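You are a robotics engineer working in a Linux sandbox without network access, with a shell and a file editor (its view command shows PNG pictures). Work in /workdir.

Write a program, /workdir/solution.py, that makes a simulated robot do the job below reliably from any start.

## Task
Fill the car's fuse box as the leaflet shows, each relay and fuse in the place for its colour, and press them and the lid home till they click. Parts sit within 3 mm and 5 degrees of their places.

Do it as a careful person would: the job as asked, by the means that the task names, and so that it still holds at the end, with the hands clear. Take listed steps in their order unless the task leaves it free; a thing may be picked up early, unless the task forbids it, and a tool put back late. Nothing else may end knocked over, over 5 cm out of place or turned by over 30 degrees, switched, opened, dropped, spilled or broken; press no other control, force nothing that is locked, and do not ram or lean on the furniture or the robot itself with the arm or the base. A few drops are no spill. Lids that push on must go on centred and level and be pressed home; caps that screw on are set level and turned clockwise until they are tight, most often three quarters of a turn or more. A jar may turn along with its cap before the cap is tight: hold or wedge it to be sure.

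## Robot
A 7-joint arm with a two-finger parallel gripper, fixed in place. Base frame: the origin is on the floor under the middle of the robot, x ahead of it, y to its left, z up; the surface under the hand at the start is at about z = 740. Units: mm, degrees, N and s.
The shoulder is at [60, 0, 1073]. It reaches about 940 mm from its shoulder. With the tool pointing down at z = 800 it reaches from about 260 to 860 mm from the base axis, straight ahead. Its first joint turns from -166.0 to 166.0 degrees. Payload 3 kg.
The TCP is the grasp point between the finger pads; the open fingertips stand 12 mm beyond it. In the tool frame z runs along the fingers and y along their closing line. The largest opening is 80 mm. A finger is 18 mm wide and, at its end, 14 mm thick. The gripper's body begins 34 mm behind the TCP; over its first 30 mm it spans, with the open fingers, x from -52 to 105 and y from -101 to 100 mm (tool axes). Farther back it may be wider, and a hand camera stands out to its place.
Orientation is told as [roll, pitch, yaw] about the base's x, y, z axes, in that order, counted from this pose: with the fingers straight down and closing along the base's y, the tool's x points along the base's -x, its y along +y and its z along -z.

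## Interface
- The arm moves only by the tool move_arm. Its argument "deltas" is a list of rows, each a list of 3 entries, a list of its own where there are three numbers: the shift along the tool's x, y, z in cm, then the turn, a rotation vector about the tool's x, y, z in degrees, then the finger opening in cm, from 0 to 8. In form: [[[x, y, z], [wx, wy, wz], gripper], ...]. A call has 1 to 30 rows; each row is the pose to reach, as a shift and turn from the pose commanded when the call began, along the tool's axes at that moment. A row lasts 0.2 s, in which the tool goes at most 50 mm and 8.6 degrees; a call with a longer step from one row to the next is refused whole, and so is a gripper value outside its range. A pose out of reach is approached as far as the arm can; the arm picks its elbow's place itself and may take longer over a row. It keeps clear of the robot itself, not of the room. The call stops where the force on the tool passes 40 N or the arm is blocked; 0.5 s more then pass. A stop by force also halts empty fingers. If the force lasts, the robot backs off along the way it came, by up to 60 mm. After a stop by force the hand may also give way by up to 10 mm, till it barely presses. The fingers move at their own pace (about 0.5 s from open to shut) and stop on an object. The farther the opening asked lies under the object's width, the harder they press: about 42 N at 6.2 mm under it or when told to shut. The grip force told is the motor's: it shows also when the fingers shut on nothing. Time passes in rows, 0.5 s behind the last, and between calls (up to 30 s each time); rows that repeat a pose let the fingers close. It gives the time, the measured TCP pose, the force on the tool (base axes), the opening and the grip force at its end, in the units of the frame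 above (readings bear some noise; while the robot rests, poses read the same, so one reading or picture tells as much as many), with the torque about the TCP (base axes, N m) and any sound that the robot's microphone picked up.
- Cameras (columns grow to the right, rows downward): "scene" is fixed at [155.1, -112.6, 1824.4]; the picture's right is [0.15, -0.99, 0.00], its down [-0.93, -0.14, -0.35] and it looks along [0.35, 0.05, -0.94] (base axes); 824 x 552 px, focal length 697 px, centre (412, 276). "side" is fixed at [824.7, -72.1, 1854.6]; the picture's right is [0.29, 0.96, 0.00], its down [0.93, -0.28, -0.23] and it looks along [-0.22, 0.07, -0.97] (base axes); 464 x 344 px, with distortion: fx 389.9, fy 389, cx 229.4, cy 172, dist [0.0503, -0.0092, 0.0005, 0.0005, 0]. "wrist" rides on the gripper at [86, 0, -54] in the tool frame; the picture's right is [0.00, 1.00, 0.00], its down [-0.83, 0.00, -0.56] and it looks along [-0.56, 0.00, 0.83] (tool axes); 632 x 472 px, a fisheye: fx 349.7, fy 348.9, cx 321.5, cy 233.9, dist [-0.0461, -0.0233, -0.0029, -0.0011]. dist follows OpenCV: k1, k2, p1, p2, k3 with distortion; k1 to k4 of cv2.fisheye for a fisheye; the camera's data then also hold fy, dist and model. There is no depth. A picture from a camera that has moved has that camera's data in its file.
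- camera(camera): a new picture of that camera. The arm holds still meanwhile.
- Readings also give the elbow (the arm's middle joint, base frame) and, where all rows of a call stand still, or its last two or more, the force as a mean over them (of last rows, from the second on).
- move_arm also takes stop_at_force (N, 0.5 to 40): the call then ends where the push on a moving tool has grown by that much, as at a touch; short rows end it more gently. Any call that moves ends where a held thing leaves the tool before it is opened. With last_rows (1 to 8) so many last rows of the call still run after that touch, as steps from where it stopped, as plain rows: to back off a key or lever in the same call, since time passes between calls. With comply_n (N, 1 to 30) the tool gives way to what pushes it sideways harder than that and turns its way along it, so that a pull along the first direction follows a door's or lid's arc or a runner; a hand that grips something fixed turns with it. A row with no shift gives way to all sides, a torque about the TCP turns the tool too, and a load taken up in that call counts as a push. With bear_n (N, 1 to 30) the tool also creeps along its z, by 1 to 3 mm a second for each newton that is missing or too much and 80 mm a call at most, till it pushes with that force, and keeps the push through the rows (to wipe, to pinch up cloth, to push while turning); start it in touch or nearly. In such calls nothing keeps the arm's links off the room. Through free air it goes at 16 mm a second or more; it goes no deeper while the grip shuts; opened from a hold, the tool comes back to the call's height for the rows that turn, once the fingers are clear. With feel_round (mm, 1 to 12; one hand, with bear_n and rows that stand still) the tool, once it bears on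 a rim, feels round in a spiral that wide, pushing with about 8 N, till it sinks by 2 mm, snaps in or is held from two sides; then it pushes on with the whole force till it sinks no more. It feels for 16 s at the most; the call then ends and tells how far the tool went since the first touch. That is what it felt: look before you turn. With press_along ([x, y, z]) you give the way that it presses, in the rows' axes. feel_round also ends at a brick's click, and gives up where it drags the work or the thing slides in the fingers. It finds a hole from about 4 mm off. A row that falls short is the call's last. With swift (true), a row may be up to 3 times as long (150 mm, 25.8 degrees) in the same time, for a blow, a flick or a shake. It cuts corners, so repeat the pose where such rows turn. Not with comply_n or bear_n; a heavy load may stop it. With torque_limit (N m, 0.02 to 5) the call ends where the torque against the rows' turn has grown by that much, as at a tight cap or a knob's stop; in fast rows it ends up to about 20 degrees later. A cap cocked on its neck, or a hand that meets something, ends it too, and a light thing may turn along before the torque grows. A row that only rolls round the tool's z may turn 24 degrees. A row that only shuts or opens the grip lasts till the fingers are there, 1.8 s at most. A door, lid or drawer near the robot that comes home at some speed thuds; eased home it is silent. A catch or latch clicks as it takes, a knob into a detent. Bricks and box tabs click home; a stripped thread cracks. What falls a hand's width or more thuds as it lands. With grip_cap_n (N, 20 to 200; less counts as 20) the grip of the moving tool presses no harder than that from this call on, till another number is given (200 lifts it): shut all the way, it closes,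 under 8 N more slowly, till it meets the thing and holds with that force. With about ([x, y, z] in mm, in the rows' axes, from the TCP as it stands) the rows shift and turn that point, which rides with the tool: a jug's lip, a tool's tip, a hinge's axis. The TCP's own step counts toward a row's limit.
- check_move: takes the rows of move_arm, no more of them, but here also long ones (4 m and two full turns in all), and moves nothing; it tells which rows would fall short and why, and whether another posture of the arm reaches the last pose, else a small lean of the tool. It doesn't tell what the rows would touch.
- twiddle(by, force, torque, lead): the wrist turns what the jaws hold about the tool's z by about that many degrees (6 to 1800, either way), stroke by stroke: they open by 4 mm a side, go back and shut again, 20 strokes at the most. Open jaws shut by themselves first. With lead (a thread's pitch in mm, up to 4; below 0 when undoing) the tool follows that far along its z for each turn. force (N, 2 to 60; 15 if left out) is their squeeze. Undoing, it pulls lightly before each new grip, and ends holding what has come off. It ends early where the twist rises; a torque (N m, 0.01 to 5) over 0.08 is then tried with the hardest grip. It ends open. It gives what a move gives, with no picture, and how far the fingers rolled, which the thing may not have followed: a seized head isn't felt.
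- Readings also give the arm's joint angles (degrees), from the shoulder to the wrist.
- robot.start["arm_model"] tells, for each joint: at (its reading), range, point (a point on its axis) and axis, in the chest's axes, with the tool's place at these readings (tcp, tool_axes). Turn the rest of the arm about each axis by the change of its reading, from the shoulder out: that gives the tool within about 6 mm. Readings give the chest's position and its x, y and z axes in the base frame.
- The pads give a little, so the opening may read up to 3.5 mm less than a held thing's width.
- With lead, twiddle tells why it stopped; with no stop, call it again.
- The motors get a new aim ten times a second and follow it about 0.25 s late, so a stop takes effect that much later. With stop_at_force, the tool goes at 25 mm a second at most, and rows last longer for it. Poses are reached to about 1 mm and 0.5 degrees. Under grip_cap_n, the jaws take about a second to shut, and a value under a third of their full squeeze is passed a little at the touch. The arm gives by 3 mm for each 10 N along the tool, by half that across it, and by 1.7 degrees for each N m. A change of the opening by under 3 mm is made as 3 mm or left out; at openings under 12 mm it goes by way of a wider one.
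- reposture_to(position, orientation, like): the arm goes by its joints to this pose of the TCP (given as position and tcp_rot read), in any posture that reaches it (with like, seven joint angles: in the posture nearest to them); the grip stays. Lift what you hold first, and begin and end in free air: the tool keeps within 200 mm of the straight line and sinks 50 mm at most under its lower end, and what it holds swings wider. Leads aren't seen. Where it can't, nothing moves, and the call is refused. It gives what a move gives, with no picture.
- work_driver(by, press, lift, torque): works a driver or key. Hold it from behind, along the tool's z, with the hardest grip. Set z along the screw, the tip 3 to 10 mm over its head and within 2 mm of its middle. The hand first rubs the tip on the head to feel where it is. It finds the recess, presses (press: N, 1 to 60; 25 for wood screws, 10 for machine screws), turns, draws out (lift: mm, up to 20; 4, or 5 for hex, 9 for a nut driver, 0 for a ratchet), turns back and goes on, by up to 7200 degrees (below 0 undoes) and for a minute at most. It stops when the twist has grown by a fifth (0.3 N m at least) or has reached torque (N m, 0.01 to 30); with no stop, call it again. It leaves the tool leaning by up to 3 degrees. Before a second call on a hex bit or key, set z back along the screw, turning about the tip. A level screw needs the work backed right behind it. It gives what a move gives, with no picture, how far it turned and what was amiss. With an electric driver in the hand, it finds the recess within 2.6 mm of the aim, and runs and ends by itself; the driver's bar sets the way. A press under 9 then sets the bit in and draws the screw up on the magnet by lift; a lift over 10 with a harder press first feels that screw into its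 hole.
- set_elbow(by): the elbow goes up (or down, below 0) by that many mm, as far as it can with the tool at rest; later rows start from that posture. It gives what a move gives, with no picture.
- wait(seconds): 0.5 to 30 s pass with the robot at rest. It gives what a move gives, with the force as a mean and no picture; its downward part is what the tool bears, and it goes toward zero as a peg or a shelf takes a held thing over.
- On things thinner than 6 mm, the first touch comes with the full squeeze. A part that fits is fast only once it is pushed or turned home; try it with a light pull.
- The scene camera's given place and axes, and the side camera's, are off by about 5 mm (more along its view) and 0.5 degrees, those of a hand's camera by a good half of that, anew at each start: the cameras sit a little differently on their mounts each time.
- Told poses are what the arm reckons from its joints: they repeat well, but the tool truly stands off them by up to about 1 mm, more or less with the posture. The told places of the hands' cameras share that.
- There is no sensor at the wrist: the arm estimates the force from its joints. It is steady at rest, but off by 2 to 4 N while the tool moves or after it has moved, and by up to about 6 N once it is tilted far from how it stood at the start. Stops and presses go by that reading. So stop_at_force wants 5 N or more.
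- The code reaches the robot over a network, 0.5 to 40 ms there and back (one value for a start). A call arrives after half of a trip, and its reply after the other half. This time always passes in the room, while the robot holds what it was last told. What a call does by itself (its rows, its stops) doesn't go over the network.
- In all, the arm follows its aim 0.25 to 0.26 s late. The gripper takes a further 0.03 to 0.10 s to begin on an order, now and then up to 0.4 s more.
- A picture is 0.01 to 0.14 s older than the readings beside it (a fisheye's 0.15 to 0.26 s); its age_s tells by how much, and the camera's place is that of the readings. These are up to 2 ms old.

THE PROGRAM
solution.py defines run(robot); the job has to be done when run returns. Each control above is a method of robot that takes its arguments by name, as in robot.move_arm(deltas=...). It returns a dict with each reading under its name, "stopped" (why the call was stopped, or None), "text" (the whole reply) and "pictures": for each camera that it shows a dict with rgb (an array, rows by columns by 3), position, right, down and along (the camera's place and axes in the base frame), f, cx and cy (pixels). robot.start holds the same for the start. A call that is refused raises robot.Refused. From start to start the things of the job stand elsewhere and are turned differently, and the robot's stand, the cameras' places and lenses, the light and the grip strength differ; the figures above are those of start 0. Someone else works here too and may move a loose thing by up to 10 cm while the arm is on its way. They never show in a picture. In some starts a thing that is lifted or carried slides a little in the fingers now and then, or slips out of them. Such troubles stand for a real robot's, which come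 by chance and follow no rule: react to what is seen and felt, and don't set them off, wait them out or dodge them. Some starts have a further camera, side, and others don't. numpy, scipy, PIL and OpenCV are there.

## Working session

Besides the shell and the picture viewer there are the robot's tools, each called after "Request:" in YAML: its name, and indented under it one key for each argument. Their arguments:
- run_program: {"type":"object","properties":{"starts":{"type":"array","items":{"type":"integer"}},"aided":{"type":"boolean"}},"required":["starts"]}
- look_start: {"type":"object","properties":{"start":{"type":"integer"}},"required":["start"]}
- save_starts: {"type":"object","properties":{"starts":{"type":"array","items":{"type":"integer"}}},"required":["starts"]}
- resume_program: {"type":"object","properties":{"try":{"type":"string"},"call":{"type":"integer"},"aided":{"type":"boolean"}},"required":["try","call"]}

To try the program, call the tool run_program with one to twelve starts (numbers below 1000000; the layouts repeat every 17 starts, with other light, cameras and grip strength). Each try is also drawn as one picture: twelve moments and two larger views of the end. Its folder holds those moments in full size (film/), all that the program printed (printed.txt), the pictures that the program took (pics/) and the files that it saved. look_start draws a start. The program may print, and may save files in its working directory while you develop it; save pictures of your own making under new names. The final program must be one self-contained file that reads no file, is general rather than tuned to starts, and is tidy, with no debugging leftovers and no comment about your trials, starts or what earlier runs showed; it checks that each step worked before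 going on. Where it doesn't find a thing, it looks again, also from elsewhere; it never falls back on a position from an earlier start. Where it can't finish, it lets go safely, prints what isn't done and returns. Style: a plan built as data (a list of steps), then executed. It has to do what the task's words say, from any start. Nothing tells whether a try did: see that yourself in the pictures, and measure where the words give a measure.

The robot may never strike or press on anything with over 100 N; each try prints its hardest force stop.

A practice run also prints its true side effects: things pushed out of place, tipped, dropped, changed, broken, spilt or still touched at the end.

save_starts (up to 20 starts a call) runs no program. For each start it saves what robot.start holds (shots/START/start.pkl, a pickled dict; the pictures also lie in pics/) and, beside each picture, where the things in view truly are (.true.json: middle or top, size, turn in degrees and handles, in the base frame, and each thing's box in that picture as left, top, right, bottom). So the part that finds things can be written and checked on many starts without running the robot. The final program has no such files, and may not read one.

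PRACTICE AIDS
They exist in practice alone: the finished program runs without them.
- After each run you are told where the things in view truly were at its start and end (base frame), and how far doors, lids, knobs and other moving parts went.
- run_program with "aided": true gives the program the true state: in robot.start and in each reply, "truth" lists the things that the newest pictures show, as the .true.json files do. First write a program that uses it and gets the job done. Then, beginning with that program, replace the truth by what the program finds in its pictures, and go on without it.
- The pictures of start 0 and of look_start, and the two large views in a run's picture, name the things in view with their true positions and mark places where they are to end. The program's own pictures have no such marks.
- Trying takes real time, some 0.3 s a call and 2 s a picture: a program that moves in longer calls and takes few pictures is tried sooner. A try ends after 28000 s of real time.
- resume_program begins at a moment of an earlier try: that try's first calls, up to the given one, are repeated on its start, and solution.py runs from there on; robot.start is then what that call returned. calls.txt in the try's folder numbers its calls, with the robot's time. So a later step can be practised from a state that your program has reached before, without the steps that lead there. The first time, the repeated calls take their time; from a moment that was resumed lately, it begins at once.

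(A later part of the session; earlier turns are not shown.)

```bash
cd /workdir; cat src/50_parts.py src/55_survey.py src/60_space.py
```

```text
# ---------------------------------------------------------------- the pose of a part

PATCH, PATCH_PIXEL = 128, 0.7
SURE, CREDIBLE, DOUBTFUL = 0.5, 0.42, 0.3
RANDOM = np.random.default_rng(0)
QUARTER_TURNS = np.array([R for R in Rotation.create_group("O").as_matrix().round()
                          if R[np.argmax(np.abs(R[:, 0])), 0] > 0])


def ground(points, things):
    """Height of the table or of the things on it under these points."""
    height = np.full(points.shape[:-1], TABLE)
    for thing in things:
        local = thing.pose.inverse().apply(points)
        for low, high in thing.shape.blocks:
            inside = np.all((local[..., :2] > low[:2] + 1.5) & (local[..., :2] < high[:2] - 1.5), axis=-1)
            height = np.where(inside, np.maximum(height, thing.pose.p[2] + high[2]), height)
    return height


class Patch:
    """The surroundings of a spot in one picture, as maps of edge directions and of colour borders."""

    def __init__(self, view, spot, colour, wood, obstacles):
        along = unit(spot - view.camera.p)
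        right = unit(np.cross(view.camera.R[:, 1], along))
        self.camera = Pose(view.camera.p, np.stack([right, np.cross(along, right), along], axis=1))
        distance = norm(spot - view.camera.p)
        self.focal = distance / PATCH_PIXEL
        steps = (np.arange(PATCH) - (PATCH - 1) / 2) * PATCH_PIXEL
        points = spot + np.dstack(np.meshgrid(steps, steps)) @ self.camera.R[:, :2].T
        pixels = view.project(points)
        clear = sample(view.clear, pixels) > 0
        for thing in obstacles:
            hidden = thing.hides(points[::4, ::4] - 14 * along, view.camera.p)
            clear &= ~np.repeat(np.repeat(hidden, 4, axis=0), 4, axis=1)
        self.share = clear[44:-44, 44:-44].mean()
        self.weight = min(1.0, 300 / distance)
        rgb = cv2.GaussianBlur(sample(view.smooth, pixels), (0, 0), 0.8)
        logs = np.log(rgb + 25)
        gx, gy = (cv2.Sobel(logs, -1, dx, 1 - dx, scale=1 / 8) for dx in (1, 0))
        xx, yy, xy = dot(gx, gx), dot(gy, gy), dot(gx, gy)
        energy = xx + yy
        peak = 0.5 * energy + 0.5 * cv2.dilate(energy, np.ones((5, 5))) + 0.035 ** 2
        self.like = likeness(tones(rgb, wood, PATCH), colour)
        like = cv2.GaussianBlur(np.minimum(1, 1.5 * self.like), (0, 0), 1.0)
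        borders = [cv2.Sobel(like, -1, dx, 1 - dx, scale=3 / 8) for dx in (1, 0)]
        sharp = (np.dstack([(xx - yy) / peak, 2 * xy / peak] + borders) * clear[..., None]).astype(np.float32)
        self.maps = {0: sharp, 1: 1.4 * cv2.GaussianBlur(sharp, (0, 0), 1.5),
                     2: 2.2 * cv2.GaussianBlur(sharp, (0, 0), 3.2)}

    def tint(self, points):
        seen = self.camera.inverse().apply(points)
        return sample(self.like, self.focal * seen[:, :2] / seen[:, 2:] + (PATCH - 1) / 2).mean()

    def score(self, kind, poses, blur):
        """Length of the part's edges, in mm, that the picture bears out for each pose."""
        seen = self.camera.inverse() @ poses
        eye = unit(-np.einsum("hij,hi->hj", seen.R, seen.p))
        axes = seen.R[:, :2] - seen.p[:, :2, None] / seen.p[:, 2, None, None] * seen.R[:, 2:]
        length = np.hypot(axes[:, 0], axes[:, 1]) + 1e-6
        nx, ny = -axes[:, 1] / length, axes[:, 0] / length
        doubled = np.stack([nx * nx - ny * ny, 2 * nx * ny], axis=-1) * length[..., None]

        points, weights = [], []
        for axis, side_a, side_b in product(range(3), (-1, 1), (-1, 1)):
            a, b = (axis + 1) % 3, (axis + 2) % 3
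            middle = np.zeros(3)
            middle[a], middle[b] = side_a * kind.look[a], side_b * kind.look[b]
            points += [middle + share * kind.half[axis] * np.eye(3)[axis] for share in (-0.75, -0.25, 0.25, 0.75)]
            front_a, front_b = side_a * eye[:, a] > 0, side_b * eye[:, b] > 0
            rim, ridge = front_a ^ front_b, np.minimum(side_a * eye[:, a], side_b * eye[:, b]) > 0.15
            inward = -np.sign((axes[:, 0] @ middle) * nx[:, axis] + (axes[:, 1] @ middle) * ny[:, axis])
            border = np.stack([nx[:, axis], ny[:, axis]], axis=-1) * (inward * rim * length[:, axis])[:, None]
            weights.append(np.hstack([doubled[:, axis] * (rim + 0.5 * ridge)[:, None], border]) * kind.half[axis] / 2)
        pins, pin_axes, pin_lengths = (np.array(column) for column in zip(*kind.pins))
        local = np.vstack([np.vstack([points, pins]).T, np.ones(len(points) + len(pins))]).astype(np.float32)
        matrices = np.concatenate([seen.R, seen.p[..., None]], axis=2).astype(np.float32)
        q = (matrices.reshape(-1, 4) @ local).reshape(len(eye), 3, -1)
        depth = np.float32(self.focal) / q[:, 2]
        values = cv2.remap(self.maps[blur], q[:, 0] * depth + np.float32((PATCH - 1) / 2),
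                           q[:, 1] * depth + np.float32((PATCH - 1) / 2), cv2.INTER_LINEAR)
        body = np.einsum("hekc,ehc->h", values[:, :48].reshape(-1, 12, 4, 4), np.float32(weights))
        run = (-kind.half[2] - pins[:, 2]) / np.where(np.abs(eye[:, 2:]) < 1e-3, 1e-3, eye[:, 2:])
        shown = ((np.abs(pins[:, 0] + run * eye[:, :1]) > kind.half[0])
                 | (np.abs(pins[:, 1] + run * eye[:, 1:2]) > kind.half[1]))
        prongs = dot(values[:, 48:, :2], doubled[:, pin_axes]) * shown * np.abs(eye[:, :1]) ** 0.5
        return body + prongs @ pin_lengths * min(1.0, 18 / len(pins))


class PartSearch:
    """Searches the pictures for the pose of one part near a spot."""

    def __init__(self, kind, colour, spot, views, wood, things):
        self.kind, self.colour, self.spot, self.wood = kind, colour, spot, wood
        self.things = [thing for thing in things if norm((thing.pose.p - spot)[:2]) < 220]
        self.slots = [thing.pose @ Pose(hole + kind.tip * UP, np.eye(3)) for thing in self.things
                      for hole in thing.shape.holes if norm((thing.pose.apply(hole) - spot)[:2]) < 18]
        usable = [view for view in views if sample(view.clear, view.project(spot[None]))[0]]
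        usable.sort(key=lambda view: norm(view.camera.p - spot))
        self.views, self.patches = [], []
        for view in usable:
            if len(self.views) < 6 and (patch := Patch(view, spot, colour, wood, self.things)).share > 0.6:
                self.views.append(view)
                self.patches.append(patch)

    def evidence(self, poses, blur=0):
        total = sum(patch.weight * patch.score(self.kind, poses, blur) for patch in self.patches)
        return total / sum(patch.weight for patch in self.patches)

    def hover(self, poses):
        """How far each pose is above resting on the ground; upright pins may be down in a slot."""
        points = poses.apply(self.kind.corners)
        below = ground(points, self.things)
        hover = np.min(points[..., 2] - below, axis=-1)
        plugged = (poses.R[..., 2, 2] > 0.95) & (below.max(axis=-1) > TABLE + 20) & (hover < 0)
        return np.where(plugged, np.minimum(0, hover + 18), hover)

    def score(self, poses, blur=0):
        hover = self.hover(poses)
        return (self.evidence(poses, blur) - 4 * np.clip(-hover - 1.5, 0, 6) - 3 * np.clip(hover - 1.5, 0, 8)
                - 10 * (poses.R[:, 2, 2] < -0.9))

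    def guesses(self, count):
        """Random poses of the part at rest, most of them on a broad face."""
        faces = np.array([turn("y", 90), turn("x", 90), np.eye(3), turn("x", 180)])
        lean = RANDOM.normal(size=(count, 3)) * [1, 1, 0] * RANDOM.choice([0, 10, 25], (count, 1))
        R = (turn("z", RANDOM.uniform(0, 360, count)) @ spin(lean)
             @ faces[RANDOM.choice(4, count, p=[0.7, 0.15, 0.1, 0.05])])
        poses = Pose(self.spot + RANDOM.normal(size=(count, 3)) * [3, 3, 0], R)
        poses.p[:, 2] = TABLE
        poses = poses.shifted(-self.hover(poses)[:, None] * UP)
        for k, slot in enumerate(self.slots):
            poses.p[k], poses.R[k] = slot.p, slot.R
        return poses

    def climb(self, poses, blur, rounds, spread, tries=12):
        """Improve each pose by random steps; gives them with the best first."""
        count = len(poses.p)
        for size in spread * 0.8 ** np.arange(rounds):
            steps = RANDOM.normal(size=(count, tries, 6)) * size * RANDOM.choice([0.4, 1.0], (count, tries, 1))
            steps[:, 0] = 0
            trials = Pose((poses.p[:, None] + steps[..., :3]).reshape(-1, 3),
                          spin(3.5 * steps[..., 3:].reshape(-1, 3)) @ np.repeat(poses.R, tries, axis=0))
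            scores = self.score(trials, blur).reshape(count, tries)
            poses = trials[np.arange(count) * tries + scores.argmax(axis=1)]
        return poses[np.argsort(-scores.max(axis=1))]

    def polish(self, pose):
        """Fit the edges closely, with the fit's quality; a part that seems to be level is taken to be so."""
        pose, quality = fit_shape(self.kind.shape, pose, self.views, ANYHOW, (2, 1.2), self.things)
        upward = np.argmax(np.abs(pose.R[2]))
        tilt = np.cross(pose.R[:, upward] * np.sign(pose.R[2, upward]), UP)
        if norm(tilt) < 0.2:
            flat = Pose(pose.p, spin(np.degrees(np.arcsin(norm(tilt))) * unit(tilt)) @ pose.R)
            drop = self.hover(flat)
            freedom = ON_TABLE + [0, 0, 2.0 if flat.R[2, 2] > 0.9 else 0.3, 0, 0, 0]
            flat, flat_quality = fit_shape(self.kind.shape, flat.shifted(-drop * UP), self.views, freedom,
                                           (2, 1.2), self.things)
            if abs(drop) < 3.5 and flat_quality > 0.92 * quality:
                return flat, flat_quality
        return pose, quality

    def rate(self, pose, quality):
        """From 0 to about 0.75: how well outline, edges and colour bear out the part at rest in this pose."""
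        inner = pose.apply(0.55 * corners(-self.kind.half, self.kind.half))
        tint = np.mean([patch.tint(inner) for patch in self.patches])
        outline = self.evidence(pose[None])[0] / (7 * self.kind.half.sum())
        resting = np.interp(self.hover(pose[None])[0], [-8, -3, 3, 10], [0, 1, 1, 0.7])
        return (0.4 * outline + 0.6 * quality) * min(1.0, 0.3 + 2 * tint) * resting

    def anyhow(self):
        """The likeliest pose among all that the part can take here."""
        poses = self.guesses(3000)
        poses = self.climb(poses[np.argsort(-self.score(poses, 2))[:50]], 2, 4, 2.0)
        poses = self.climb(poses[:16], 1, 5, 1.3)[:6]
        poses = Pose(np.vstack([poses.p, np.repeat(poses.p[:1], len(QUARTER_TURNS), axis=0)]),
                     np.vstack([poses.R, poses.R[0] @ QUARTER_TURNS]))
        return self.climb(self.climb(poses, 1, 4, 1.2)[:8], 0, 6, 0.7, tries=20)[0]

    def best(self):
        """The likeliest pose and its rating."""
        if not self.views:
            return None, 0.0
        rough = self.anyhow()
        pose, quality = self.polish(rough)
        return pose, self.rate(rough, quality)

    def track(self, expected):
        """The pose in close pictures, where shadows hide colours, and the quality of its fit."""
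        if not self.views:
            return expected, 0.0
        nearby = self.climb(self.climb(expected[None][[0] * 4], 1, 3, 1.0), 0, 5, 0.7)[0]
        fits = [self.polish(pose) for pose in (expected, nearby, self.anyhow())]
        poses = stack([pose for pose, _ in fits])
        merit = (self.score(poses) / (7 * self.kind.half.sum()) + [quality for _, quality in fits]) + [0.06, 0.04, 0]
        return fits[np.argmax(merit)]
# ---------------------------------------------------------------- finding things on the table

class Grid:
    """Square cells over a part of the table."""

    def __init__(self, middle, radius, cell):
        self.cell = cell
        steps = np.arange(-radius, radius + cell / 2, cell)
        self.origin = np.array(middle[:2]) - radius
        self.places = np.dstack(np.meshgrid(steps + middle[0], steps + middle[1]))

    def at(self, z):
        return np.dstack([self.places, np.full(self.places.shape[:2], z)])

    def cells(self, points):
        return (points[..., :2] - self.origin) / self.cell

    def picture(self, view, z):
        """The picture laid out on the level z, and how much weight each of its cells deserves."""
        points = self.at(z)
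        pixels, offset = view.project(points), view.camera.p - points
        return sample(view.smooth, pixels), sample(view.clear, pixels) * np.float32(offset[..., 2] / norm(offset) ** 3)

    def footprint(self, thing, margin):
        local = thing.pose.inverse().apply(self.at(thing.pose.p[2]))[..., :2]
        return np.any([np.all((local > low[:2] - margin) & (local < high[:2] + margin), axis=-1)
                       for low, high in thing.shape.blocks], axis=0)


def peaks(scores, count, spacing):
    """Rows and columns of the highest local maxima."""
    rows, columns = np.nonzero((scores == ndimage.maximum_filter(scores, spacing)) & (scores > 0))
    order = np.argsort(-scores[rows, columns])[:count]
    return list(zip(rows[order], columns[order]))


def edge_field(grid, views, z):
    """Edge directions on the level z as complex numbers of twice their angle."""
    total, weights = 0, 1e-9
    for view in views:
        rgb, weight = grid.picture(view, z)
        weight = cv2.erode(weight, np.ones((3, 3)))
        gx, gy = (cv2.Sobel(np.log(rgb + 25), -1, dx, 1 - dx, scale=1 / 8) for dx in (1, 0))
        xx, yy, xy = dot(gx, gx), dot(gy, gy), dot(gx, gy)
        total, weights = total + weight * (yy - xx - 2j * xy) / (xx + yy + 0.08 ** 2), weights + weight
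    return np.complex64(total / (weights + 0.15 * np.max(weights)))


def colour_map(grid, views, z, wood, colours):
    """For each colour, how much each cell looks like it on the level z, over all the pictures."""
    totals, weights = {colour: 0 for colour in colours}, 1e-12
    for view in views:
        rgb, weight = grid.picture(view, z)
        tone, weight = tones(rgb, wood, 41), np.sqrt(weight)
        totals = {colour: total + weight * likeness(tone, colour) for colour, total in totals.items()}
        weights = weights + weight
    return {colour: total / weights for colour, total in totals.items()}


def search_shape(shape, views, middle, radius, others=(), wood=None, around=None):
    """The pose of a large thing whose middle is within radius of this place, and the quality of the fit."""
    top = LID_HEIGHT if shape is LID else shape.points[:, 2].max()
    outline = (shape.points[:, 2] > top - 0.5) & (shape.tangents[:, 2] == 0)
    points, tangents = shape.points[outline], shape.tangents[outline]
    grid = Grid(middle, radius + 140, 3.5)
    field = ndimage.gaussian_filter(edge_field(grid, views, TABLE + top + 6 * (shape is LID)), 0.7)
    size = [fft.next_fast_len(n) for n in field.shape]
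    spectrum = fft.fft2(field, size)
    best, best_yaw = np.zeros(field.shape), np.zeros(field.shape)
    for yaw in np.arange(0, 180 if shape in (LID, FUSE_STAND) else 360, 3.0):
        columns, rows = np.rint(points @ turn("z", yaw)[:2].T / grid.cell).astype(int).T
        template = np.zeros(size, np.complex64)
        np.add.at(template, (rows, columns), np.exp(2j * np.radians(heading(tangents) + yaw)))
        scores = fft.ifft2(spectrum * np.conj(fft.fft2(template))).real[:field.shape[0], :field.shape[1]]
        best_yaw[scores > best] = yaw
        best = np.maximum(best, scores)
    best[norm(grid.places - middle[:2]) > radius] = 0
    if shape is LID:
        best *= ndimage.uniform_filter(colour_map(grid, views, TABLE + top + 15, wood, ["black"])["black"], 3)
        best[around.inside(grid.at(TABLE)) < 10] = 0
    for thing in others:
        if shape is not LID or thing.shape is not RELAY_STAND:
            best[grid.footprint(thing, 20)] = 0
    found = []
    for cell in peaks(best, 4, 5):
        for flip, lift in product((0, 180) if shape is BOX else (0,), (0, 8) if shape is LID else (0,)):
            guess = flat_pose(*grid.places[cell], best_yaw[cell] + flip, TABLE + lift)
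            found.append(fit_shape(shape, guess, views, ANYHOW if shape is LID else ON_TABLE, (8, 5, 3, 2, 1.5), others))
    return max(found, key=lambda fit: fit[1], default=(None, 0.0))


def wood_colour(views, middle):
    """The colour of the table top, which fills most of the surroundings of this place."""
    grid = Grid(middle, 330, 20)
    pictures = [grid.picture(view, TABLE) for view in views]
    return np.median(np.vstack([rgb[weight > 0] for rgb, weight in pictures]), axis=0)


class Surroundings:
    """The table's outline and the height of whatever stands on it besides the things of the job."""

    def __init__(self, views, wood, things):
        self.grid = grid = Grid(things[0].pose.p, 800, 4.0)
        bare, blue, seen = (np.zeros(grid.places.shape[:2]) for _ in range(3))
        for view in views:
            rgb, weight = grid.picture(view, TABLE)
            chroma, brightness = tones(rgb, wood, 201)
            shade = (chroma[..., 0] - chroma[..., 1]) / 2
            tint = chroma[..., 0] + 0.6 * chroma[..., 1]
            weight = np.sqrt(weight)
            bare += weight * (np.abs(tint) < 0.065) * (shade > -0.075) * (shade < 0.16) * (brightness > -0.8)
            blue += weight * (shade < -0.27)
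            seen += weight
        free = ndimage.binary_opening(bare > 0.3 * seen, iterations=2)
        for thing in things:
            free |= grid.footprint(thing, 30 if thing.shape is LID else 14)
        labels, _ = ndimage.label(free)
        free = labels == np.bincount(labels[free]).argmax()
        (x, y), sides, yaw = cv2.minAreaRect(np.float32(grid.places[free]))
        quarter = np.argmax([dot(level(yaw + 90 * k + 90), [x, y, 0] - SHOULDER) - sides[1 - k % 2] / 2
                             for k in range(4)])
        self.table, self.half = flat_pose(x, y, yaw + 90 * quarter), np.roll(sides, quarter) / 2
        before = self.table.inverse().apply(grid.at(TABLE))[..., 1] < 40 - self.half[1]
        self.taken = ndimage.binary_opening(~free & ~before, ndimage.generate_binary_structure(2, 2), iterations=6)
        self.taken = ndimage.binary_dilation(self.taken, iterations=5, mask=~free & ~before)
        inward = ndimage.distance_transform_edt(self.taken) * grid.cell
        cloth = ndimage.binary_opening(blue > 0.5 * seen, iterations=3)
        near_cloth = ndimage.distance_transform_edt(~cloth) * grid.cell < 90
        self.heights = np.float32(self.taken * np.where(near_cloth, np.minimum(120, 18 + 1.3 * inward),
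                                                        np.minimum(290, 20 + 4 * inward)))

    def height(self, points):
        return TABLE + sample(self.heights, self.grid.cells(points))

    def inside(self, points):
        """How far these points are within the table's edge."""
        return np.min(self.half - np.abs(self.table.inverse().apply(points)[..., :2]), axis=-1)

    def off_walls(self, points):
        """How far each set of points is from the walls, which may stand at any edge but the robot's."""
        local = self.table.inverse().apply(points)
        return np.minimum(self.half[0] - np.abs(local[..., 0]), self.half[1] - local[..., 1]).min(axis=-1)


def colour_spots(colours, views, middle, radius, wood, things, around):
    """For each colour the places where a part of it may be, the likeliest first."""
    grid = Grid(middle, radius, 3.0)
    floor = ground(grid.at(TABLE), things)
    allowed = (around.height(grid.at(TABLE)) < TABLE + 35) & (around.inside(grid.at(TABLE)) > 12)
    dark = np.any([grid.footprint(thing, 0) for thing in things if thing.shape in (BOX, LID)], axis=0)
    found = {colour: [] for colour in colours}
    for z in (TABLE + 11, TABLE + 34, TABLE + 57):
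        resting = allowed & (z > floor) & (z < floor + 28)
        for colour, likely in colour_map(grid, views, z, wood, colours).items():
            contrast = (ndimage.uniform_filter(likely, 5) - 0.9 * ndimage.uniform_filter(likely, 19)) * resting
            if colour == "black":
                contrast[dark] *= 0.3
            found[colour] += [(contrast[cell], np.append(grid.places[cell], z)) for cell in peaks(contrast, 16, 7)]
    slots = [(0.15, slot) for thing in things if thing.shape is RELAY_STAND
             for slot in thing.pose.apply(thing.shape.holes + RELAY.tip * UP) if norm((slot - middle)[:2]) < radius]
    spots = {colour: [] for colour in colours}
    for colour, chosen in spots.items():
        for contrast, spot in sorted(found[colour] + slots * (colour in ("white", "black")), key=lambda s: -s[0]):
            if contrast > 0.06 and all(norm(spot - other) > 17 for other in chosen):
                chosen.append(spot)
    return spots


def find_parts(wanted, known, views, middle, radius, wood, things, around):
    """Give the wanted parts the poses of the best fits in the pictures that no known part accounts for."""
    spots = colour_spots({part.colour for part in wanted}, views, middle, radius, wood, things, around)
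    sites, chosen = [], {}
    for rank, colour in product(range(22), spots):
        settled = [chosen[part] for part in wanted if part in chosen and chosen[part].score > SURE]
        if rank >= len(spots[colour]) or all(part in chosen and chosen[part] in settled
                                             for part in wanted if part.colour == colour):
            continue
        spot = spots[colour][rank]
        if any(norm(spot - part.pose.p) < 15 for part in known + settled):
            continue
        for kind in {part.kind for part in wanted if part.colour == colour}:
            fit = Part(kind, colour, *PartSearch(kind, colour, spot, views, wood, things).best())
            fit.score *= np.interp(around.height(spot[None])[0] - TABLE, [0, 20], [1, 0.8])
            if fit.score > DOUBTFUL and all(norm(fit.pose.p - part.pose.p) > 12 for part in known):
                site = next((site for site in sites if norm(site[0].pose.p - fit.pose.p) < 16), None)
                sites.append([fit]) if site is None else site.append(fit)
        table = [[max(site, key=lambda fit: fit.score * (fit.name == part.name)) for site in sites] for part in wanted]
        scores = np.array([[fit.score * (fit.name == part.name) for fit in row] for part, row in zip(wanted, table)])
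        chosen = {wanted[i]: table[i][j] for i, j in zip(*optimize.linear_sum_assignment(-scores)) if scores[i, j]}
    for part, fit in chosen.items():
        part.pose, part.score = fit.pose, fit.score
# ---------------------------------------------------------------- room for the hand

def surface(low, high, step):
    """Points all over the faces of a block."""
    axes = [np.linspace(a, b, int(np.ceil((b - a) / step)) + 1) for a, b in zip(low, high)]
    points = np.stack(np.meshgrid(*axes), axis=-1).reshape(-1, 3)
    return points[np.any((points == low) | (points == high), axis=1)]


FINGER = np.vstack([surface(*shape, step) for shape, step in zip(hand_blocks(0)[3:6], (3.6, 7, 8))])
BODY = np.vstack([surface(*block((64, 202, 30), z=-64), 10.5), surface(*block((64, 202, 40), z=-104), 22),
                  surface(*block((73, 80, 60), x=68.5, z=-109), 13), surface(*block((21, 70, 60), x=-42.5, z=-106), 14),
                  surface(*block((104, 104, 70), z=-174), 26), surface(*block((124, 124, 110), z=-284), 40)])
WRIST = surface(np.full(3, -70.0), np.full(3, 70.0), 47)
PAD = np.stack(np.meshgrid(np.linspace(-8, 8, 9), [0.0], np.linspace(-4.5, 11.5, 17)), axis=-1).reshape(-1, 3)


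def upward(R):
    """The steepest way out from between the pads of a hand so turned."""
    return unit(UP - R[..., 1] * R[..., 2:, 1])


class Relief:
    """The height of the things on the table, each widened by a margin in millimetres."""

    def __init__(self, around, items, margins=(1, 4, 14)):
        self.around = around
        self.origin = around.grid.origin
        heights = np.full((1601, 1601), TABLE, np.float32)
        for pose, (low, high) in [(item.pose, shape) for item in items for shape in item.blocks]:
            spread = pose.apply(corners(low, high))[:, :2] - self.origin
            (x0, y0), (x1, y1) = np.clip([spread.min(axis=0), spread.max(axis=0) + 2], 0, 1600).astype(int)
            columns, rows = np.meshgrid(np.arange(x0, x1), np.arange(y0, y1))
            above = np.dstack([columns + self.origin[0], rows + self.origin[1], np.full(rows.shape, 2000.0)])
            top = 2000 - entry(pose.inverse().apply(above), -pose.R[2], low, high)
            heights[y0:y1, x0:x1] = np.maximum(heights[y0:y1, x0:x1], top)
        self.tight, self.easy, self.wide = (cv2.dilate(heights, np.ones((2 * m + 1,) * 2, np.uint8)) for m in margins)

    def under(self, points, heights):
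        cells = np.clip(np.rint(points[..., :2] - self.origin), 0, 1600).astype(np.int32)
        return heights[cells[..., 1], cells[..., 0]]

    def spacing(self, points):
        """How far these points are from the nearest thing on the table."""
        grid = self.around.grid
        taken = (self.under(grid.places, self.easy) > TABLE) | self.around.taken
        return sample(np.float32(ndimage.distance_transform_edt(~taken) * grid.cell), grid.cells(points))

    @staticmethod
    def fingers(hands, opening):
        spread = np.asarray(opening)[..., None, None] / 2 * hands.R[..., None, :, 1]
        return np.concatenate([hands.apply(FINGER) + spread, hands.apply(FINGER * [1, -1, 1]) - spread], axis=-2)

    @staticmethod
    def body(hands):
        return np.concatenate([hands.apply(BODY), posture(hands)[0][..., None, :] + WRIST], axis=-2)

    def gap(self, points, heights):
        """The least height of each set of points over the things."""
        return np.min(points[..., 2] - self.under(points, heights), axis=-1)

    def clutter_gap(self, points):
        """The least height of each set of points over the table and what else stands on it."""
        return np.min(points[..., 2] - self.around.height(points), axis=-1)

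    def room(self, hands, opening, load=None):
        """How far hands could sink with a wide berth to everything; load is points of a held thing."""
        points = [self.fingers(hands, opening), self.body(hands)] + ([] if load is None else [hands.apply(load)])
        points = np.concatenate(points, axis=-2)
        return np.minimum(self.gap(points, self.wide), self.clutter_gap(points))

    def airy(self, hands, opening, load):
        """Which hands are well clear of everything."""
        return (self.room(hands, opening, load) > 12) & (self.around.off_walls(self.body(hands)) > 30)


def choices(**options):
    """Every combination of the options, as one array for each."""
    return [grid.ravel() for grid in np.meshgrid(*(np.array(v, float) for v in options.values()), indexing="ij")]


def cheapest(costs, judge, batch=200, limit=8000):
    """The best result of judge, which can only add to these costs; tries the cheap entries first."""
    order, best_cost, best = np.argsort(costs)[:limit], np.inf, None
    for start in range(0, len(order), batch):
        index = order[start:start + batch]
        index = index[costs[index] < best_cost]
        if not len(index):
            break
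        extra, result = judge(index)
        k = np.argmin(costs[index] + extra)
        if costs[index[k]] + extra[k] < best_cost:
            best_cost = costs[index[k]] + extra[k]
            best = result(k, best_cost)
    return best


def strain(hands):
    """A cost for poses near the limits of the arm; infinite beyond them."""
    _, slack, _, last = posture(hands)
    cost = 0.02 * np.maximum(0, 25 - slack) + 0.01 * np.maximum(0, np.abs(last + 45) - 125)
    return np.where(reachable(hands, 5), cost, np.inf)
```

```bash
cd /workdir; cat src/65_plans.py
```

```text
# ---------------------------------------------------------------- choosing grasps and places

@dataclass
class Grasp:
    """A hand pose with the openings before and after closing."""
    hand: Pose
    opening: float
    width: float
    cost: float
    force: float = 200.0


def shunned(hands, failures, radius=12.0):
    """A cost for hand poses like those that have failed before."""
    cost = np.zeros(len(hands.p))
    for failed in failures:
        alike = np.abs(dot(hands.R[..., 1], failed.R[:, 1])) * dot(hands.R[..., 2], failed.R[:, 2])
        cost += 1.5 * np.exp(-(1 - alike) / 0.03 - (norm(hands.p - failed.p) / radius) ** 2)
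    return cost


def crowding(relief, hands, opening):
    """A cost for hands that come close to things; infinite where they would touch."""
    fingers, body = relief.fingers(hands, opening), relief.body(hands)
    gap = relief.gap(fingers, relief.tight)
    free = (gap > 0.3) & (relief.gap(body, relief.easy) > 1.8) & (relief.around.off_walls(body) > 15)
    cost = (0.1 * np.clip(1.8 - gap, 0, 2) + 0.6 * (relief.gap(fingers, relief.easy) < 0.3) + 0.08 * np.clip(6 - relief.gap(body, relief.wide), 0, 6)
            + 0.06 * np.maximum(0, -relief.clutter_gap(fingers)) + 0.1 * np.maximum(0, 4 - relief.clutter_gap(body)))
    return np.where(free, cost, np.inf)


def pad_contact(hands, part_pose, axis, low, high):
    """The area over which the poorer of the two pads meets a block's faces across this axis."""
    local = part_pose.inverse() @ hands
    pads, closing = local.apply(PAD), local.R[:, None, :, 1]
    others = np.arange(3) != axis
    areas = []
    for face in (low[axis], high[axis]):
        hits = (pads + closing * ((face - pads[..., axis]) / closing[..., axis])[..., None])[..., others]
        areas.append(2.0 * np.all((hits > low[others]) & (hits < high[others]), axis=-1).sum(axis=1))
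    return np.minimum(*areas)


def plan_head_grasp(part, relief, seats, failures=()):
    """A grasp from which the part can go straight into one of its seats (its two ways round)."""
    kind = part.kind
    flip, pitch, across, rise, gap = choices(flip=(0, 180), pitch=np.arange(-24, 25, 6), across=np.arange(-10, 11),
                                             rise=(2.5,), gap=(5, 3))
    R = hand_turn(flip, pitch)
    overhang = 12 * np.cos(np.radians(pitch)) + 9 * np.abs(np.sin(np.radians(pitch)))
    depth = np.minimum(4.0, kind.seat + kind.half[2] - BOX_TOP - overhang - rise)
    grips = Pose(np.stack([across, 0 * across, kind.half[2] - depth], axis=1), R)
    hands = part.pose @ grips
    contact = pad_contact(hands, part.pose, 1, -kind.half, kind.half)
    seated = np.min([strain(seat @ grips) + 0.5 * ((seat @ grips).R[:, :, 0] @ seats[0].R[:, 0] < 0) for seat in seats],
                    axis=0)
    costs = (0.02 * np.abs(pitch) + 0.03 * np.abs(across) + 0.3 * (gap < 4) + 40 / np.maximum(contact, 1)
             + strain(hands) + seated + shunned(hands, failures) + np.where(contact < 45, np.inf, 0))
    width = 2 * kind.half[1]

    def judge(index):
        opening = width + 2 * gap[index]
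        shut = relief.gap(relief.fingers(hands[index], width), relief.tight) > 0.3
        return (np.where(shut, crowding(relief, hands[index], opening), np.inf),
                lambda k, cost: Grasp(hands[index[k]], opening[k], width, cost))

    return cheapest(costs, judge)


def laying_tilt(faces):
    """Degrees by which a part must drop onto its broad face, given that face's normal in the tool frame."""
    pitch = np.arange(-30, 51, 5)
    ups = hand_turn(0 * pitch, pitch)[:, 2]
    return np.degrees(np.arccos(np.clip(np.abs(faces @ ups.T).max(axis=-1), 0, 1)))


def plan_lift(part, relief, failures=()):
    """Any grasp from above that takes the part up."""
    kind, pose = part.kind, part.pose
    axis, side, skew, pitch, roll, along, gap = choices(
        axis=[k for k in range(3) if abs(pose.R[2, k]) < 0.75], side=(-1, 1), skew=np.arange(-40, 41, 10),
        pitch=(0, -10, 10, -20, 20, -30, 30, 42), roll=(0, -6, 6, -12, 12, -20, 20), along=(0, -4, 4, -8, 8), gap=(5, 2.5))
    axis = axis.astype(int)
    closing = pose.R.T[axis] * side[:, None]
    slope = np.degrees(np.arcsin(closing[:, 2]))
    R = hand_turn(heading(closing) - 90 + skew, pitch, roll)
    outline = pose.apply(kind.corners)
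    spans = R[:, :, 1] @ (outline - pose.p).T
    width = spans.max(axis=1) - spans.min(axis=1)
    hands = Pose(pose.p + R[:, :, 1] * (spans.max(axis=1) - width / 2)[:, None] - 8 * R[:, :, 2]
                 + along[:, None] * np.cross(upward(R), R[:, :, 1]), R)
    costs = (np.array([0.4, 0.0, 1.0 if kind is FUSE else 3.0])[axis] + 0.03 * np.abs(skew) + 0.012 * np.abs(pitch) + 0.01 * np.abs(roll)
             + 0.05 * np.abs(roll - slope) + np.where(axis == 2, 0.2, 0.05) * np.abs(along) + 0.4 * (gap < 4)
             + np.interp(laying_tilt(pose.R[:, 0] @ R), [0, 10, 42, 50], [0, 0, 0.8, 2.5])
             + strain(hands) + shunned(hands, failures))

    def judge(index):
        trial, opening = hands[index], width[index] + 2 * gap[index]
        trial = trial.shifted(upward(trial.R) * ((outline[:, 2].min() + 12 - trial.p[:, 2]))[:, None])
        for _ in range(2):
            lack = np.max([0.8 - relief.gap(relief.fingers(trial, span), relief.tight) for span in (opening, width[index])]
                          + [2.2 - relief.gap(relief.body(trial), relief.easy)], axis=0)
            trial = trial.shifted(upward(trial.R) * (np.maximum(lack, 0) / upward(trial.R)[:, 2])[:, None])
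        contact = np.zeros(len(index))
        for k in set(axis[index]):
            same = axis[index] == k
            contact[same] = pad_contact(trial[same], pose, k, -kind.half, kind.half)
            if k == 2:
                pins = pad_contact(trial[same], pose, k, kind.prongs[0] - [2.5, 0, 0], kind.prongs[1] + [2.5, 0, 0])
                contact[same] = np.minimum(contact[same], np.where(pins > 60, 2 * pins, 0))
        extra = np.interp(contact, [30, 60, 120], [2.5, 0.9, 0]) + crowding(relief, trial, opening) + strain(trial)
        return (np.where(contact < 30, np.inf, extra),
                lambda k, cost: Grasp(trial[k], opening[k], width[index[k]], cost, 20.0 if axis[index[k]] == 2 else 200.0))

    return cheapest(costs, judge)


@dataclass
class Drag:
    """Shut fingers on top of a part, and the shift that draws it into the open."""
    hand: Pose
    shift: np.ndarray
    cost: float


def plan_drag(part, relief, failures=()):
    """A way to slide a part that the fingers cannot get round to where they can."""
    kind, pose = part.kind, part.pose
    bearing, length = choices(bearing=np.arange(0, 360, 10), length=(20, 35, 50, 70, 95))
    shifts = length[:, None] * level(bearing)
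    outline = pose.apply(np.vstack([surface(low + np.minimum(2, (high - low) / 2), high - np.minimum(2, (high - low) / 2), 7)
                                    for low, high in part.blocks]))
    swept = outline + shifts[:, None, None] * np.linspace(0.1, 1, 10)[:, None, None]
    blocked = np.mean(relief.under(swept, relief.tight) > swept[..., 2] + 1, axis=-1).max(axis=-1)
    smothered = np.mean(relief.around.height(swept[:, 3:]) > TABLE + 1, axis=(1, 2))
    ends = pose.p + shifts
    way_costs = (np.interp(relief.spacing(ends), [12, 25, 42], [3, 0.8, 0]) + 40 * blocked + 6 * smothered + 0.006 * length
                 + np.interp(reach(ends), [770, 860], [0, 1]) + np.where(relief.around.inside(ends) > 45, 0, np.inf))
    way, yaw, pitch, roll = choices(way=np.argsort(way_costs)[:24], yaw=np.arange(0, 360, 15),
                                    pitch=(0, -12, 12, -22, 22, -32, 32), roll=(0, -8, 8))
    way, R = way.astype(int), hand_turn(yaw, pitch, roll)
    tips = corners(*block((18, 28, 0), z=12)) @ np.swapaxes(R, 1, 2)
    weights = np.exp(-(tips[..., 2:] - tips[..., 2:].min(axis=1, keepdims=True)))
    top = pose.p + kind.half[np.argmax(np.abs(pose.R[2]))] / np.abs(pose.R[2]).max() * UP
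    hands = Pose(top - (tips * weights).sum(axis=1) / weights.sum(axis=1), R)
    costs = (1.4 + way_costs[way] + 0.012 * np.abs(pitch) + 0.04 * np.abs(roll) + strain(hands)
             + strain(hands.shifted(shifts[way])) + shunned(hands, failures))

    def judge(index):
        extra = np.max([crowding(relief, hands[index].shifted(share * shifts[way[index]]), 0.0)
                        for share in np.linspace(0, 1, 5)], axis=0)
        return extra, lambda k, cost: Drag(hands[index[k]], shifts[way[index[k]]], cost)

    return cheapest(costs, judge, batch=100, limit=3000)


def plan_seating(kind, held, width, seats, relief):
    """Which of its two ways round the held part can be pushed home in, if any."""
    hands = stack(seats) @ held.inverse()
    steady = (abs(width + 0.8 - 2 * kind.half[1]) < 1.2 and abs(held.R[1, 1]) > 0.99 and held.R[2, 2] < -0.85)
    fingers, body = relief.fingers(hands, width + 5), relief.body(hands)
    free = (relief.gap(fingers, relief.tight) > -0.8) & (relief.gap(body, relief.easy) > 1) & (relief.clutter_gap(body) > 0)
    costs = np.where(free & steady, strain(hands) + 0.5 * (hands.R[:, :, 0] @ seats[0].R[:, 0] < 0), np.inf)
    return int(np.argmin(costs)) if np.isfinite(costs.min()) else None


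def plan_lid_grasp(lid, relief, failures=()):
    """A grasp across the lid's handle."""
    flip, pitch, roll, along = choices(flip=(0, 180), pitch=(0, -8, 8, -16, 16, -24, 24, -32, 32),
                                       roll=(0, -5, 5, -10, 10), along=(0, -9, 9, -18, 18))
    R = hand_turn(flip, pitch, roll)
    width, opening = 13.7, 30.0
    lowest = np.min(relief.fingers(Pose(np.zeros((len(R), 3)), R), opening)[..., 2], axis=1)
    hands = lid.pose @ Pose(np.stack([along, 0 * along, LID_HEIGHT + 2.5 - lowest], axis=1), R)
    costs = 0.03 * np.abs(pitch) + 0.2 * np.abs(roll) + 0.04 * np.abs(along) + strain(hands) + shunned(hands, failures)
    return cheapest(costs, lambda index: (crowding(relief, hands[index], opening),
                                          lambda k, cost: Grasp(hands[index[k]], opening, width, cost)))


def berths(kind):
    """Poses, in the lid's frame, of a part that lies on the lid with its head near an edge."""
    inset = 13 + kind.half[2]
    places = [(side * (95.5 - inset), y, 90 - 90 * side) for side in (1, -1) for y in (0, -30, 30)]
    places += [(x, side * (58.5 - inset), 90 * side) for side in (1, -1) for x in (-62, 62)]
    return stack([Pose(np.array([x, y, LID_HEIGHT + kind.half[0]]), turn("z", yaw) @ turn("y", 90))
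                  for x, y, yaw in places])


def end_on(rests):
    """Nearly level hands that take lying parts by the head."""
    return Pose(rests.p + 10 * rests.R[..., 2] + 8 * UP, hand_turn(heading(rests.R[..., 2]), 78.0))


def berth_costs(rests, relief):
    """How hard it is to reach the heads of parts that lie like this."""
    hands = end_on(rests)
    costs = 0
    for swing in (-10, 0, 10):
        swung = Pose(hands.p, turn("z", swing) @ hands.R)
        body = relief.body(swung)
        room = np.min([relief.gap(body, relief.easy), relief.clutter_gap(body), relief.around.off_walls(body) - 60], axis=0)
        costs = costs + np.minimum(strain(swung) + 3.0 * (room < 4), 3.0 if swing else np.inf) / (2 if swing else 1)
    return costs


def plan_lay(kind, held, width, rests, rest_costs, relief):
    """The hand pose that sets a held part down at one of the rests, on its broad face if it can."""
    rest, face, tip, tilt = choices(rest=range(len(rest_costs)), face=(0, 180, 90, 270),
                                    tip=(0, -8, 8, -16, 16, -25, 25, -40, 40), tilt=(0, -8, 8, -16, 16, -25, 25, -40, 40))
    rest = rest.astype(int)
    lying = Pose(rests.p[rest], rests.R[rest] @ turn("z", face + tip) @ turn("y", tilt))
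    hands = lying @ held.inverse()
    floor = rests.p[rest, 2] - kind.half[0]
    lowest = np.min(lying.apply(kind.corners)[..., 2], axis=1)
    hands = hands.shifted((floor + 0.6 - lowest)[:, None] * UP)
    costs = (rest_costs[rest] + 3.0 * (face % 180 > 0) + 0.03 * np.abs(tip) + 0.04 * np.abs(tilt) + strain(hands)
             + np.where(hands.R[:, 2, 2] < -0.1, 0, np.inf))
    opening = width + 9

    def judge(index):
        trial = hands[index]
        drop = np.max([0.6 - relief.gap(relief.fingers(trial, opening), relief.easy),
                       2.5 - relief.gap(relief.body(trial), relief.easy), np.zeros(len(index))], axis=0)
        trial = trial.shifted(drop[:, None] * UP)
        return (np.where(drop < 10, 0.25 * drop + crowding(relief, trial, opening), np.inf),
                lambda k, cost: Grasp(trial[k], opening, width, cost))

    return cheapest(costs, judge)


def plan_station(box, parts, relief, held, failures=()):
    """The hand pose that sets the held lid down where it can serve as a rest for turning parts."""
    around = relief.around
    r, bearing, yaw = choices(r=np.arange(280, 661, 20), bearing=azimuth(box.pose.p) + np.arange(-75, 76, 3),
                              yaw=np.arange(0, 180, 15))
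    places = SHOULDER + r[:, None] * level(bearing)
    places[:, 2] = TABLE
    lids = Pose(places, turn("z", yaw))
    outline = lids.apply(surface(*block((191, 117, 0)), 30))
    spacing = relief.spacing(outline).min(axis=1)
    margin = around.inside(outline).min(axis=1)
    costs = (np.interp(spacing, [12, 30, 60], [3, 1, 0]) + np.interp(margin, [8, 25, 45], [3, 0.7, 0])
             + 0.004 * np.abs(wrap(bearing - azimuth(box.pose.p))) + np.where((spacing < 12) | (margin < 8), np.inf, 0)
             + np.interp(r, [300, 380], [1, 0]))
    hands = stack([lids @ Pose(np.zeros(3), turn("z", flip)) @ held.inverse() for flip in (0, 180)])
    strains = strain(hands)
    flips = np.argmin(strains, axis=0)
    hands = hands[flips, np.arange(len(flips))]
    costs += strains.min(axis=0) + shunned(hands, failures, 80)
    for part in parts:
        costs += np.interp(norm(outline - part.pose.p).min(axis=1), [30, 70, 125], [2, 0.5, 0])
    ends = berths(FUSE)[[0, 3]]

    def judge(index):
        extra = np.array([berth_costs(lids[index] @ ends[k], relief) for k in range(2)])
        return extra.min(axis=0) + 0.05 * np.minimum(extra.max(axis=0), 6), lambda k, cost: hands[index[k]]

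    return cheapest(costs, judge, batch=60)


def plan_view(target, start, relief, opening, load, things, taken, height):
    """A hand pose that shows the target well, from another side than the cameras that have taken it."""
    yaw, pitch, slant, rise = choices(yaw=azimuth(target) + np.arange(-105, 196, 20), pitch=(0, -15, 15),
                                      slant=(12, 25, 40), rise=(height, 1.3 * height, 1.7 * height))
    eyes = target + rise[:, None] * (UP - np.tan(np.radians(slant))[:, None] * level(yaw))
    R = hand_turn(yaw, pitch)
    hands = Pose(eyes - R @ CAMERA_ON_HAND, R)
    costs = (0.02 * np.abs(slant + pitch - 28) + 0.01 * np.abs(pitch) + 0.015 * np.abs(slant - 25) + 1.5 * (rise / height - 1)
             + 0.003 * np.abs(wrap(yaw, azimuth(target) + 45) - wrap(hand_angles(start.R)[0], azimuth(start.p) + 45))
             + strain(hands) + np.where((slant + pitch > 3) & (slant + pitch < 45), 0, np.inf))
    for eye in taken:
        costs += 2.0 * np.exp(-(norm(unit(eyes - target) - unit(eye - target)) / 0.5) ** 2)

    def judge(index):
        hidden = [any(thing.hides(target[None], eye)[0] for thing in things) for eye in eyes[index]]
        return (np.where(relief.airy(hands[index], opening, load), 3.0 * np.array(hidden), np.inf),
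                lambda k, cost: hands[index[k]])

    return cheapest(costs, judge, batch=40)


def plan_backdrop(hand, spot, relief, opening, load):
    """A pose near this one in which the hand's camera sees nothing but the table behind a spot of the tool frame."""
    x, y, yaw = choices(x=np.arange(-300, 301, 20), y=np.arange(-300, 301, 20), yaw=(0, -30, 30, -60, 60))
    hands = Pose(hand.p + np.stack([x, y, 0 * x], axis=1), turn("z", yaw) @ hand.R)
    eyes, targets = hands.apply([CAMERA_ON_HAND]), hands.apply(spot + np.array([[0, 0, -14], [0, 0, 5], [0, 0, 27]]))
    behind = eyes + (targets - eyes) * (eyes[..., 2:] - TABLE) / np.maximum(eyes[..., 2:] - targets[..., 2:], 10)
    bare = np.minimum(relief.spacing(behind), relief.around.inside(behind)).min(axis=1)
    costs = 0.004 * np.hypot(x, y) + 0.006 * np.abs(yaw) + np.interp(bare, [0, 40, 65], [4, 0.6, 0]) + strain(hands)
    return cheapest(costs, lambda index: (np.where(relief.airy(hands[index], opening, load), 0, np.inf),
                                          lambda k, cost: hands[index[k]]), batch=40)
```

```bash
cd /workdir; cat src/70_scene.py
```

```text
# ---------------------------------------------------------------- keeping track of the table

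SURVEY = ((480, (-28, 0, 28)), (680, (36, 12, -12, -36)), (400, (-55, -25, 25, 55)))


class Scene:
    """What is known of the things on the table, and the moves that only serve to see them."""

    def __init__(self, arm, parts):
        self.arm = arm
        self.parts = parts
        self.seated = {}
        self.things = {}
        self.mount = Pose(np.zeros(3), np.eye(3))
        self.wood = self.around = None
        self.held = self.in_hand = None

    @property
    def box(self):
        return self.things["box"]

    @property
    def lid(self):
        return self.things["lid"]

    @property
    def standing(self):
        return [thing for thing in self.things.values() if thing is not self.held]

    @property
    def loose(self):
        return [part for part in self.parts if part not in self.seated and part is not self.held]

    def relief(self, without=None):
        for part, seat in self.seated.items():
            part.pose = self.box.pose @ seat
        return Relief(self.around, [item for item in list(self.things.values()) + self.parts
                                    if item not in (without, self.held) and item.pose is not None])

    def load(self):
        """Points of the held thing in the tool frame."""
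        if self.held is None:
            return None
        return self.in_hand.apply(np.vstack([surface(low, high, 20) for low, high in self.held.blocks]))

    def move(self, poses, **options):
        if not self.arm.follow(poses, **options):
            raise Setback(f"the arm stopped on its way ({self.arm.reading['stopped'] or 'out of reach'})")

    def travel(self, goal, relief=None):
        """Swing over to the goal, as high above the things as need be."""
        path = sweep(self.arm.aim, goal)
        if self.around is not None:
            room = (relief or self.relief()).room(path, self.arm.width, self.load())
            needed = path.p[:, 2] + np.maximum(0, 14 - room)
            rows = np.arange(len(needed))
            heights = np.max(needed - 14 * np.abs(rows[:, None] - rows), axis=1)
            path = path.shifted((heights - path.p[:, 2])[:, None] * UP)
        path = within_reach(path)
        poses = [path[k] for k in range(1, len(path.p))]
        if norm(path.p[0] - self.arm.aim.p) > 0.5:
            poses = straight(self.arm.aim, path[0], 18) + poses
        if norm(path.p[-1] - goal.p) > 0.1:
            poses += straight(path[-1], goal, 12)
        self.move(poses)

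    def look(self):
        self.move([self.arm.aim])
        view = View(self.arm.robot.camera(camera="wrist")["pictures"]["wrist"], self.arm.pose, self.arm.width)
        view.camera = view.told @ self.mount
        return view

    def look_down(self, place, yaw):
        """A picture from high above with this place of the table near its middle."""
        goal = within_reach(Pose(np.append((place - 50 * level(yaw))[:2], 1030.0), hand_turn(yaw)))
        if self.arm.aim.p[2] < 1000 and self.around is None:
            self.move(straight(self.arm.aim, within_reach(Pose(np.append(self.arm.aim.p[:2], 1030.0), self.arm.aim.R))))
        self.travel(goal)
        return self.look()

    def look_close(self, target, views, height=170.0):
        """A picture of the target from nearby, from another side than these views."""
        relief = self.relief()
        goal = plan_view(target, self.arm.aim, relief, self.arm.width, self.load(), self.standing,
                         [view.camera.p for view in views], height)
        if goal is None:
            return self.look_down(target, azimuth(target))
        self.travel(goal, relief)
        return self.look()

    def first_bearing(self):
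        """The direction in which to look for the box."""
        if "box" in self.things:
            return azimuth(self.box.pose.p)
        bearing = azimuth(self.arm.aim.p)
        views = [View(self.arm.robot.camera(camera="scene")["pictures"]["scene"])]
        pose, quality = search_shape(BOX, views, SHOULDER + 450 * level(bearing), 560)
        return azimuth(pose.p) if quality > 0.4 else bearing

    def find_things(self, views, middle):
        """The box and the stands, as far as the pictures show them."""
        found = {}
        for name, shape, needed in FIXTURES:
            pose, quality = search_shape(shape, views, middle, 600, list(found.values()))
            log("found", name, pose and pose.p, pose and pose.yaw, quality)
            if quality > needed:
                found[name] = Thing(name, shape, pose)
        return found

    def survey(self):
        """Look over the whole table afresh."""
        if self.held is None:
            self.arm.grip(80)
        bearing = self.first_bearing()
        rounds = [[SHOULDER + r * level(bearing + swing) for swing in swings] for r, swings in SURVEY]
        views, found = [], {}

        def look_round():
            places = sorted(rounds.pop(0), key=lambda place: azimuth(place) * np.sign(bearing - azimuth(self.arm.aim.p)))
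            views.extend([self.look_down(place, azimuth(place)) for place in places])

        while rounds and len(found) < len(FIXTURES):
            look_round()
            found = self.find_things(views, SHOULDER + 580 * level(bearing))
        if "box" not in found:
            raise Moved("the box is nowhere to be seen")
        fixtures, middle = list(found.values()), found["box"].pose.p
        stands = sorted((thing.pose.p for thing in fixtures[1:]), key=lambda place: norm(place - self.arm.aim.p))
        for place, swings in zip(stands, ((-55, 10, 75, 140), (140, 75, 10, -55))):
            views += [self.look_down(place, azimuth(place) + swing) for swing in swings]
        self.mount = fit_mount(fixtures, views, self.mount)
        self.wood = wood_colour(views, middle)
        if self.held is not None and self.held.name == "lid":
            found["lid"] = self.held
        while "lid" not in found:
            pose, quality = search_shape(LID, views, middle, 650, fixtures, self.wood, Surroundings(views, self.wood, fixtures))
            log("found lid", pose and pose.p, pose and pose.yaw, quality)
            if quality > (0.45 if rounds else 0.25):
                found["lid"] = Thing("lid", LID, pose)
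            elif rounds:
                look_round()
            else:
                raise Moved("the lid is nowhere to be seen")
        self.things = found
        self.around = Surroundings(views, self.wood, self.standing)
        for part in self.loose:
            part.pose, part.score = None, 0.0
        self.search(self.loose, views, middle, 620)

    def search(self, wanted, views, middle, radius):
        """Find these parts in the pictures, and look closer at those that stay in doubt."""
        for closer in (True, True, False):
            known = [part for part in self.parts if part.pose is not None and part not in wanted + [self.held]]
            for part in wanted:
                part.pose, part.score = None, 0.0
            find_parts(wanted, known, views, middle, radius, self.wood, self.standing, self.around)
            log("search", [(part.name, part.pose and part.pose.p.round(), round(part.score, 2)) for part in wanted])
            wanted = [part for part in wanted if part.score < CREDIBLE]
            doubted = [part.pose.p for part in wanted if part.pose is not None]
            if not closer or not doubted:
                break
            for place in doubted:
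                views.append(self.look_close(place, views))

    def check_things(self, views, place):
        """Follow small shifts of the things near this place; a setback if one has gone."""
        for thing in self.standing:
            if norm((thing.pose.p - place)[:2]) < 230:
                others = [other for other in self.standing if other is not thing]
                seen = sum(len(m.index) for view in views if (m := match_edges(thing.shape, thing.pose, view, 1, others)))
                if seen > 60:
                    pose, quality = fit_shape(thing.shape, thing.pose, views, ON_TABLE, (4, 2, 1.2), others)
                    log("check", thing.name, seen, quality, pose.p - thing.pose.p, wrap(pose.yaw - thing.pose.yaw))
                    if quality < (0.12 if thing.shape is LID else 0.25):
                        raise Moved(f"the {thing.name} is not where it was")
                    thing.pose = pose

    def measure(self, part, views):
        """Fit the part anew in close pictures; False if they do not show it where it was."""
        search = PartSearch(part.kind, part.colour, part.pose.p, views, self.wood, self.standing)
        pose, quality = search.track(part.pose)
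        log("measure", part.name, len(search.views), quality, search.views and search.rate(pose), pose.p, pose.p - part.pose.p, pose.R[2])
        if quality < SURE:
            return False
        part.pose = pose
        return True

    def hunt(self, part):
        """Look for a part round the place where it last was."""
        place, views = part.pose.p, []
        for _ in range(4):
            views.append(self.look_close(place, views, 260.0))
        self.check_things(views, place)
        self.search([part], views, place, 190)
        if part.score < CREDIBLE:
            raise Moved(f"the {part.name} is not near its last place")

    def locate(self, part, views):
        """Bring the part and its neighbours up to date with close pictures; a setback if it has gone."""
        place = part.pose.p
        self.check_things(views, place)
        if not self.measure(part, views):
            self.hunt(part)
            if norm(part.pose.p - place) > 5:
                raise Setback(f"the {part.name} was not where it had been")
        for other in self.loose:
            if other is not part and other.pose is not None and norm(other.pose.p - place) < 60:
                self.measure(other, views)

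    def fit_held(self, view):
        """The held thing's pose in the fingers, and how much better it fits than the pose known so far."""
        seen = copy(view)
        seen.camera = view.hand.inverse() @ view.camera
        seen.clear = np.ones_like(view.clear)
        fingers = Thing("hand", Shape(hand_blocks(view.opening + 1.5), step=40), Pose(np.zeros(3), np.eye(3)))
        item, known = self.held, self.in_hand
        freedom = np.array([1.0, 0.5, 1.0, 1.0, 3.0, 1.0])
        if item is self.lid:
            pose, quality = fit_shape(LID, known, [seen], freedom, (4, 3, 2, 1.2), [fingers])
            log("  held lid", quality, pose.p, pose.p - known.p, turn_between(known.R, pose.R))
            return pose, 0.0
        patch, ray = Patch(seen, known.p, item.colour, self.wood, []), unit(known.p - seen.camera.p)
        depth, across, y, tilt = choices(depth=np.arange(-6, 10.1, 2), across=np.arange(-10, 10.1, 0.7),
                                         y=np.arange(-1.5, 1.6, 0.5), tilt=np.arange(-32, 33, 4))
        trials = Pose(known.p + np.stack([depth, y, across], axis=1) @ [ray, [0, 1, 0], np.cross(ray, [0, 1, 0])],
                      turn("y", tilt) @ known.R)
        scores = patch.score(item.kind, trials, 0) / (7 * item.kind.half.sum()) - 0.006 * np.abs(across) - 0.002 * np.abs(tilt)
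        groups = [(depth == 0) & (np.abs(across) < 1.5) & (tilt == 0)] + [depth == value for value in np.unique(depth)]
        fits = [fit_shape(item.shape, trials[np.argmax(scores - ~group)], [seen], freedom, (1.2, 0.8), [fingers])
                for group in groups]
        merits = [quality - 0.012 * norm(pose.p - known.p) - 0.003 * norm(turn_between(known.R, pose.R))
                  for pose, quality in fits]
        best = int(np.argmax(merits))
        pose, quality = fits[best]
        log("  held", item.name, quality, pose.p, pose.p - known.p, Rotation.from_matrix(pose.R @ known.R.T).as_rotvec(degrees=True), merits[best] - merits[0])
        return pose, merits[best] - merits[0]

    def measure_held(self):
        view = self.look()
        self.in_hand, _ = self.fit_held(view)
        self.held.pose = view.hand @ self.in_hand
        return view

    def inspect(self, hand):
        """Measure the held part against the bare table, close to this pose of the hand."""
        relief = self.relief()
        self.travel(plan_backdrop(hand, self.in_hand.p, relief, self.arm.width, self.load()) or hand, relief)
        self.measure_held()

    def sight_box(self, view):
        """The box's pose as this one picture shows it, so that the camera's own errors cancel."""
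        self.check_things([view], self.box.pose.p)
        hiding = list(self.seated) + [self.held] * (self.held is not None)
        pose, quality = fit_shape(BOX, self.box.pose, [view], np.array([2, 2, 2, 0.3, 0.3, 1]), (2, 1.2, 0.8), hiding)
        log("  box", quality, pose.p - self.box.pose.p, turn_between(self.box.pose.R, pose.R))
        return pose
```

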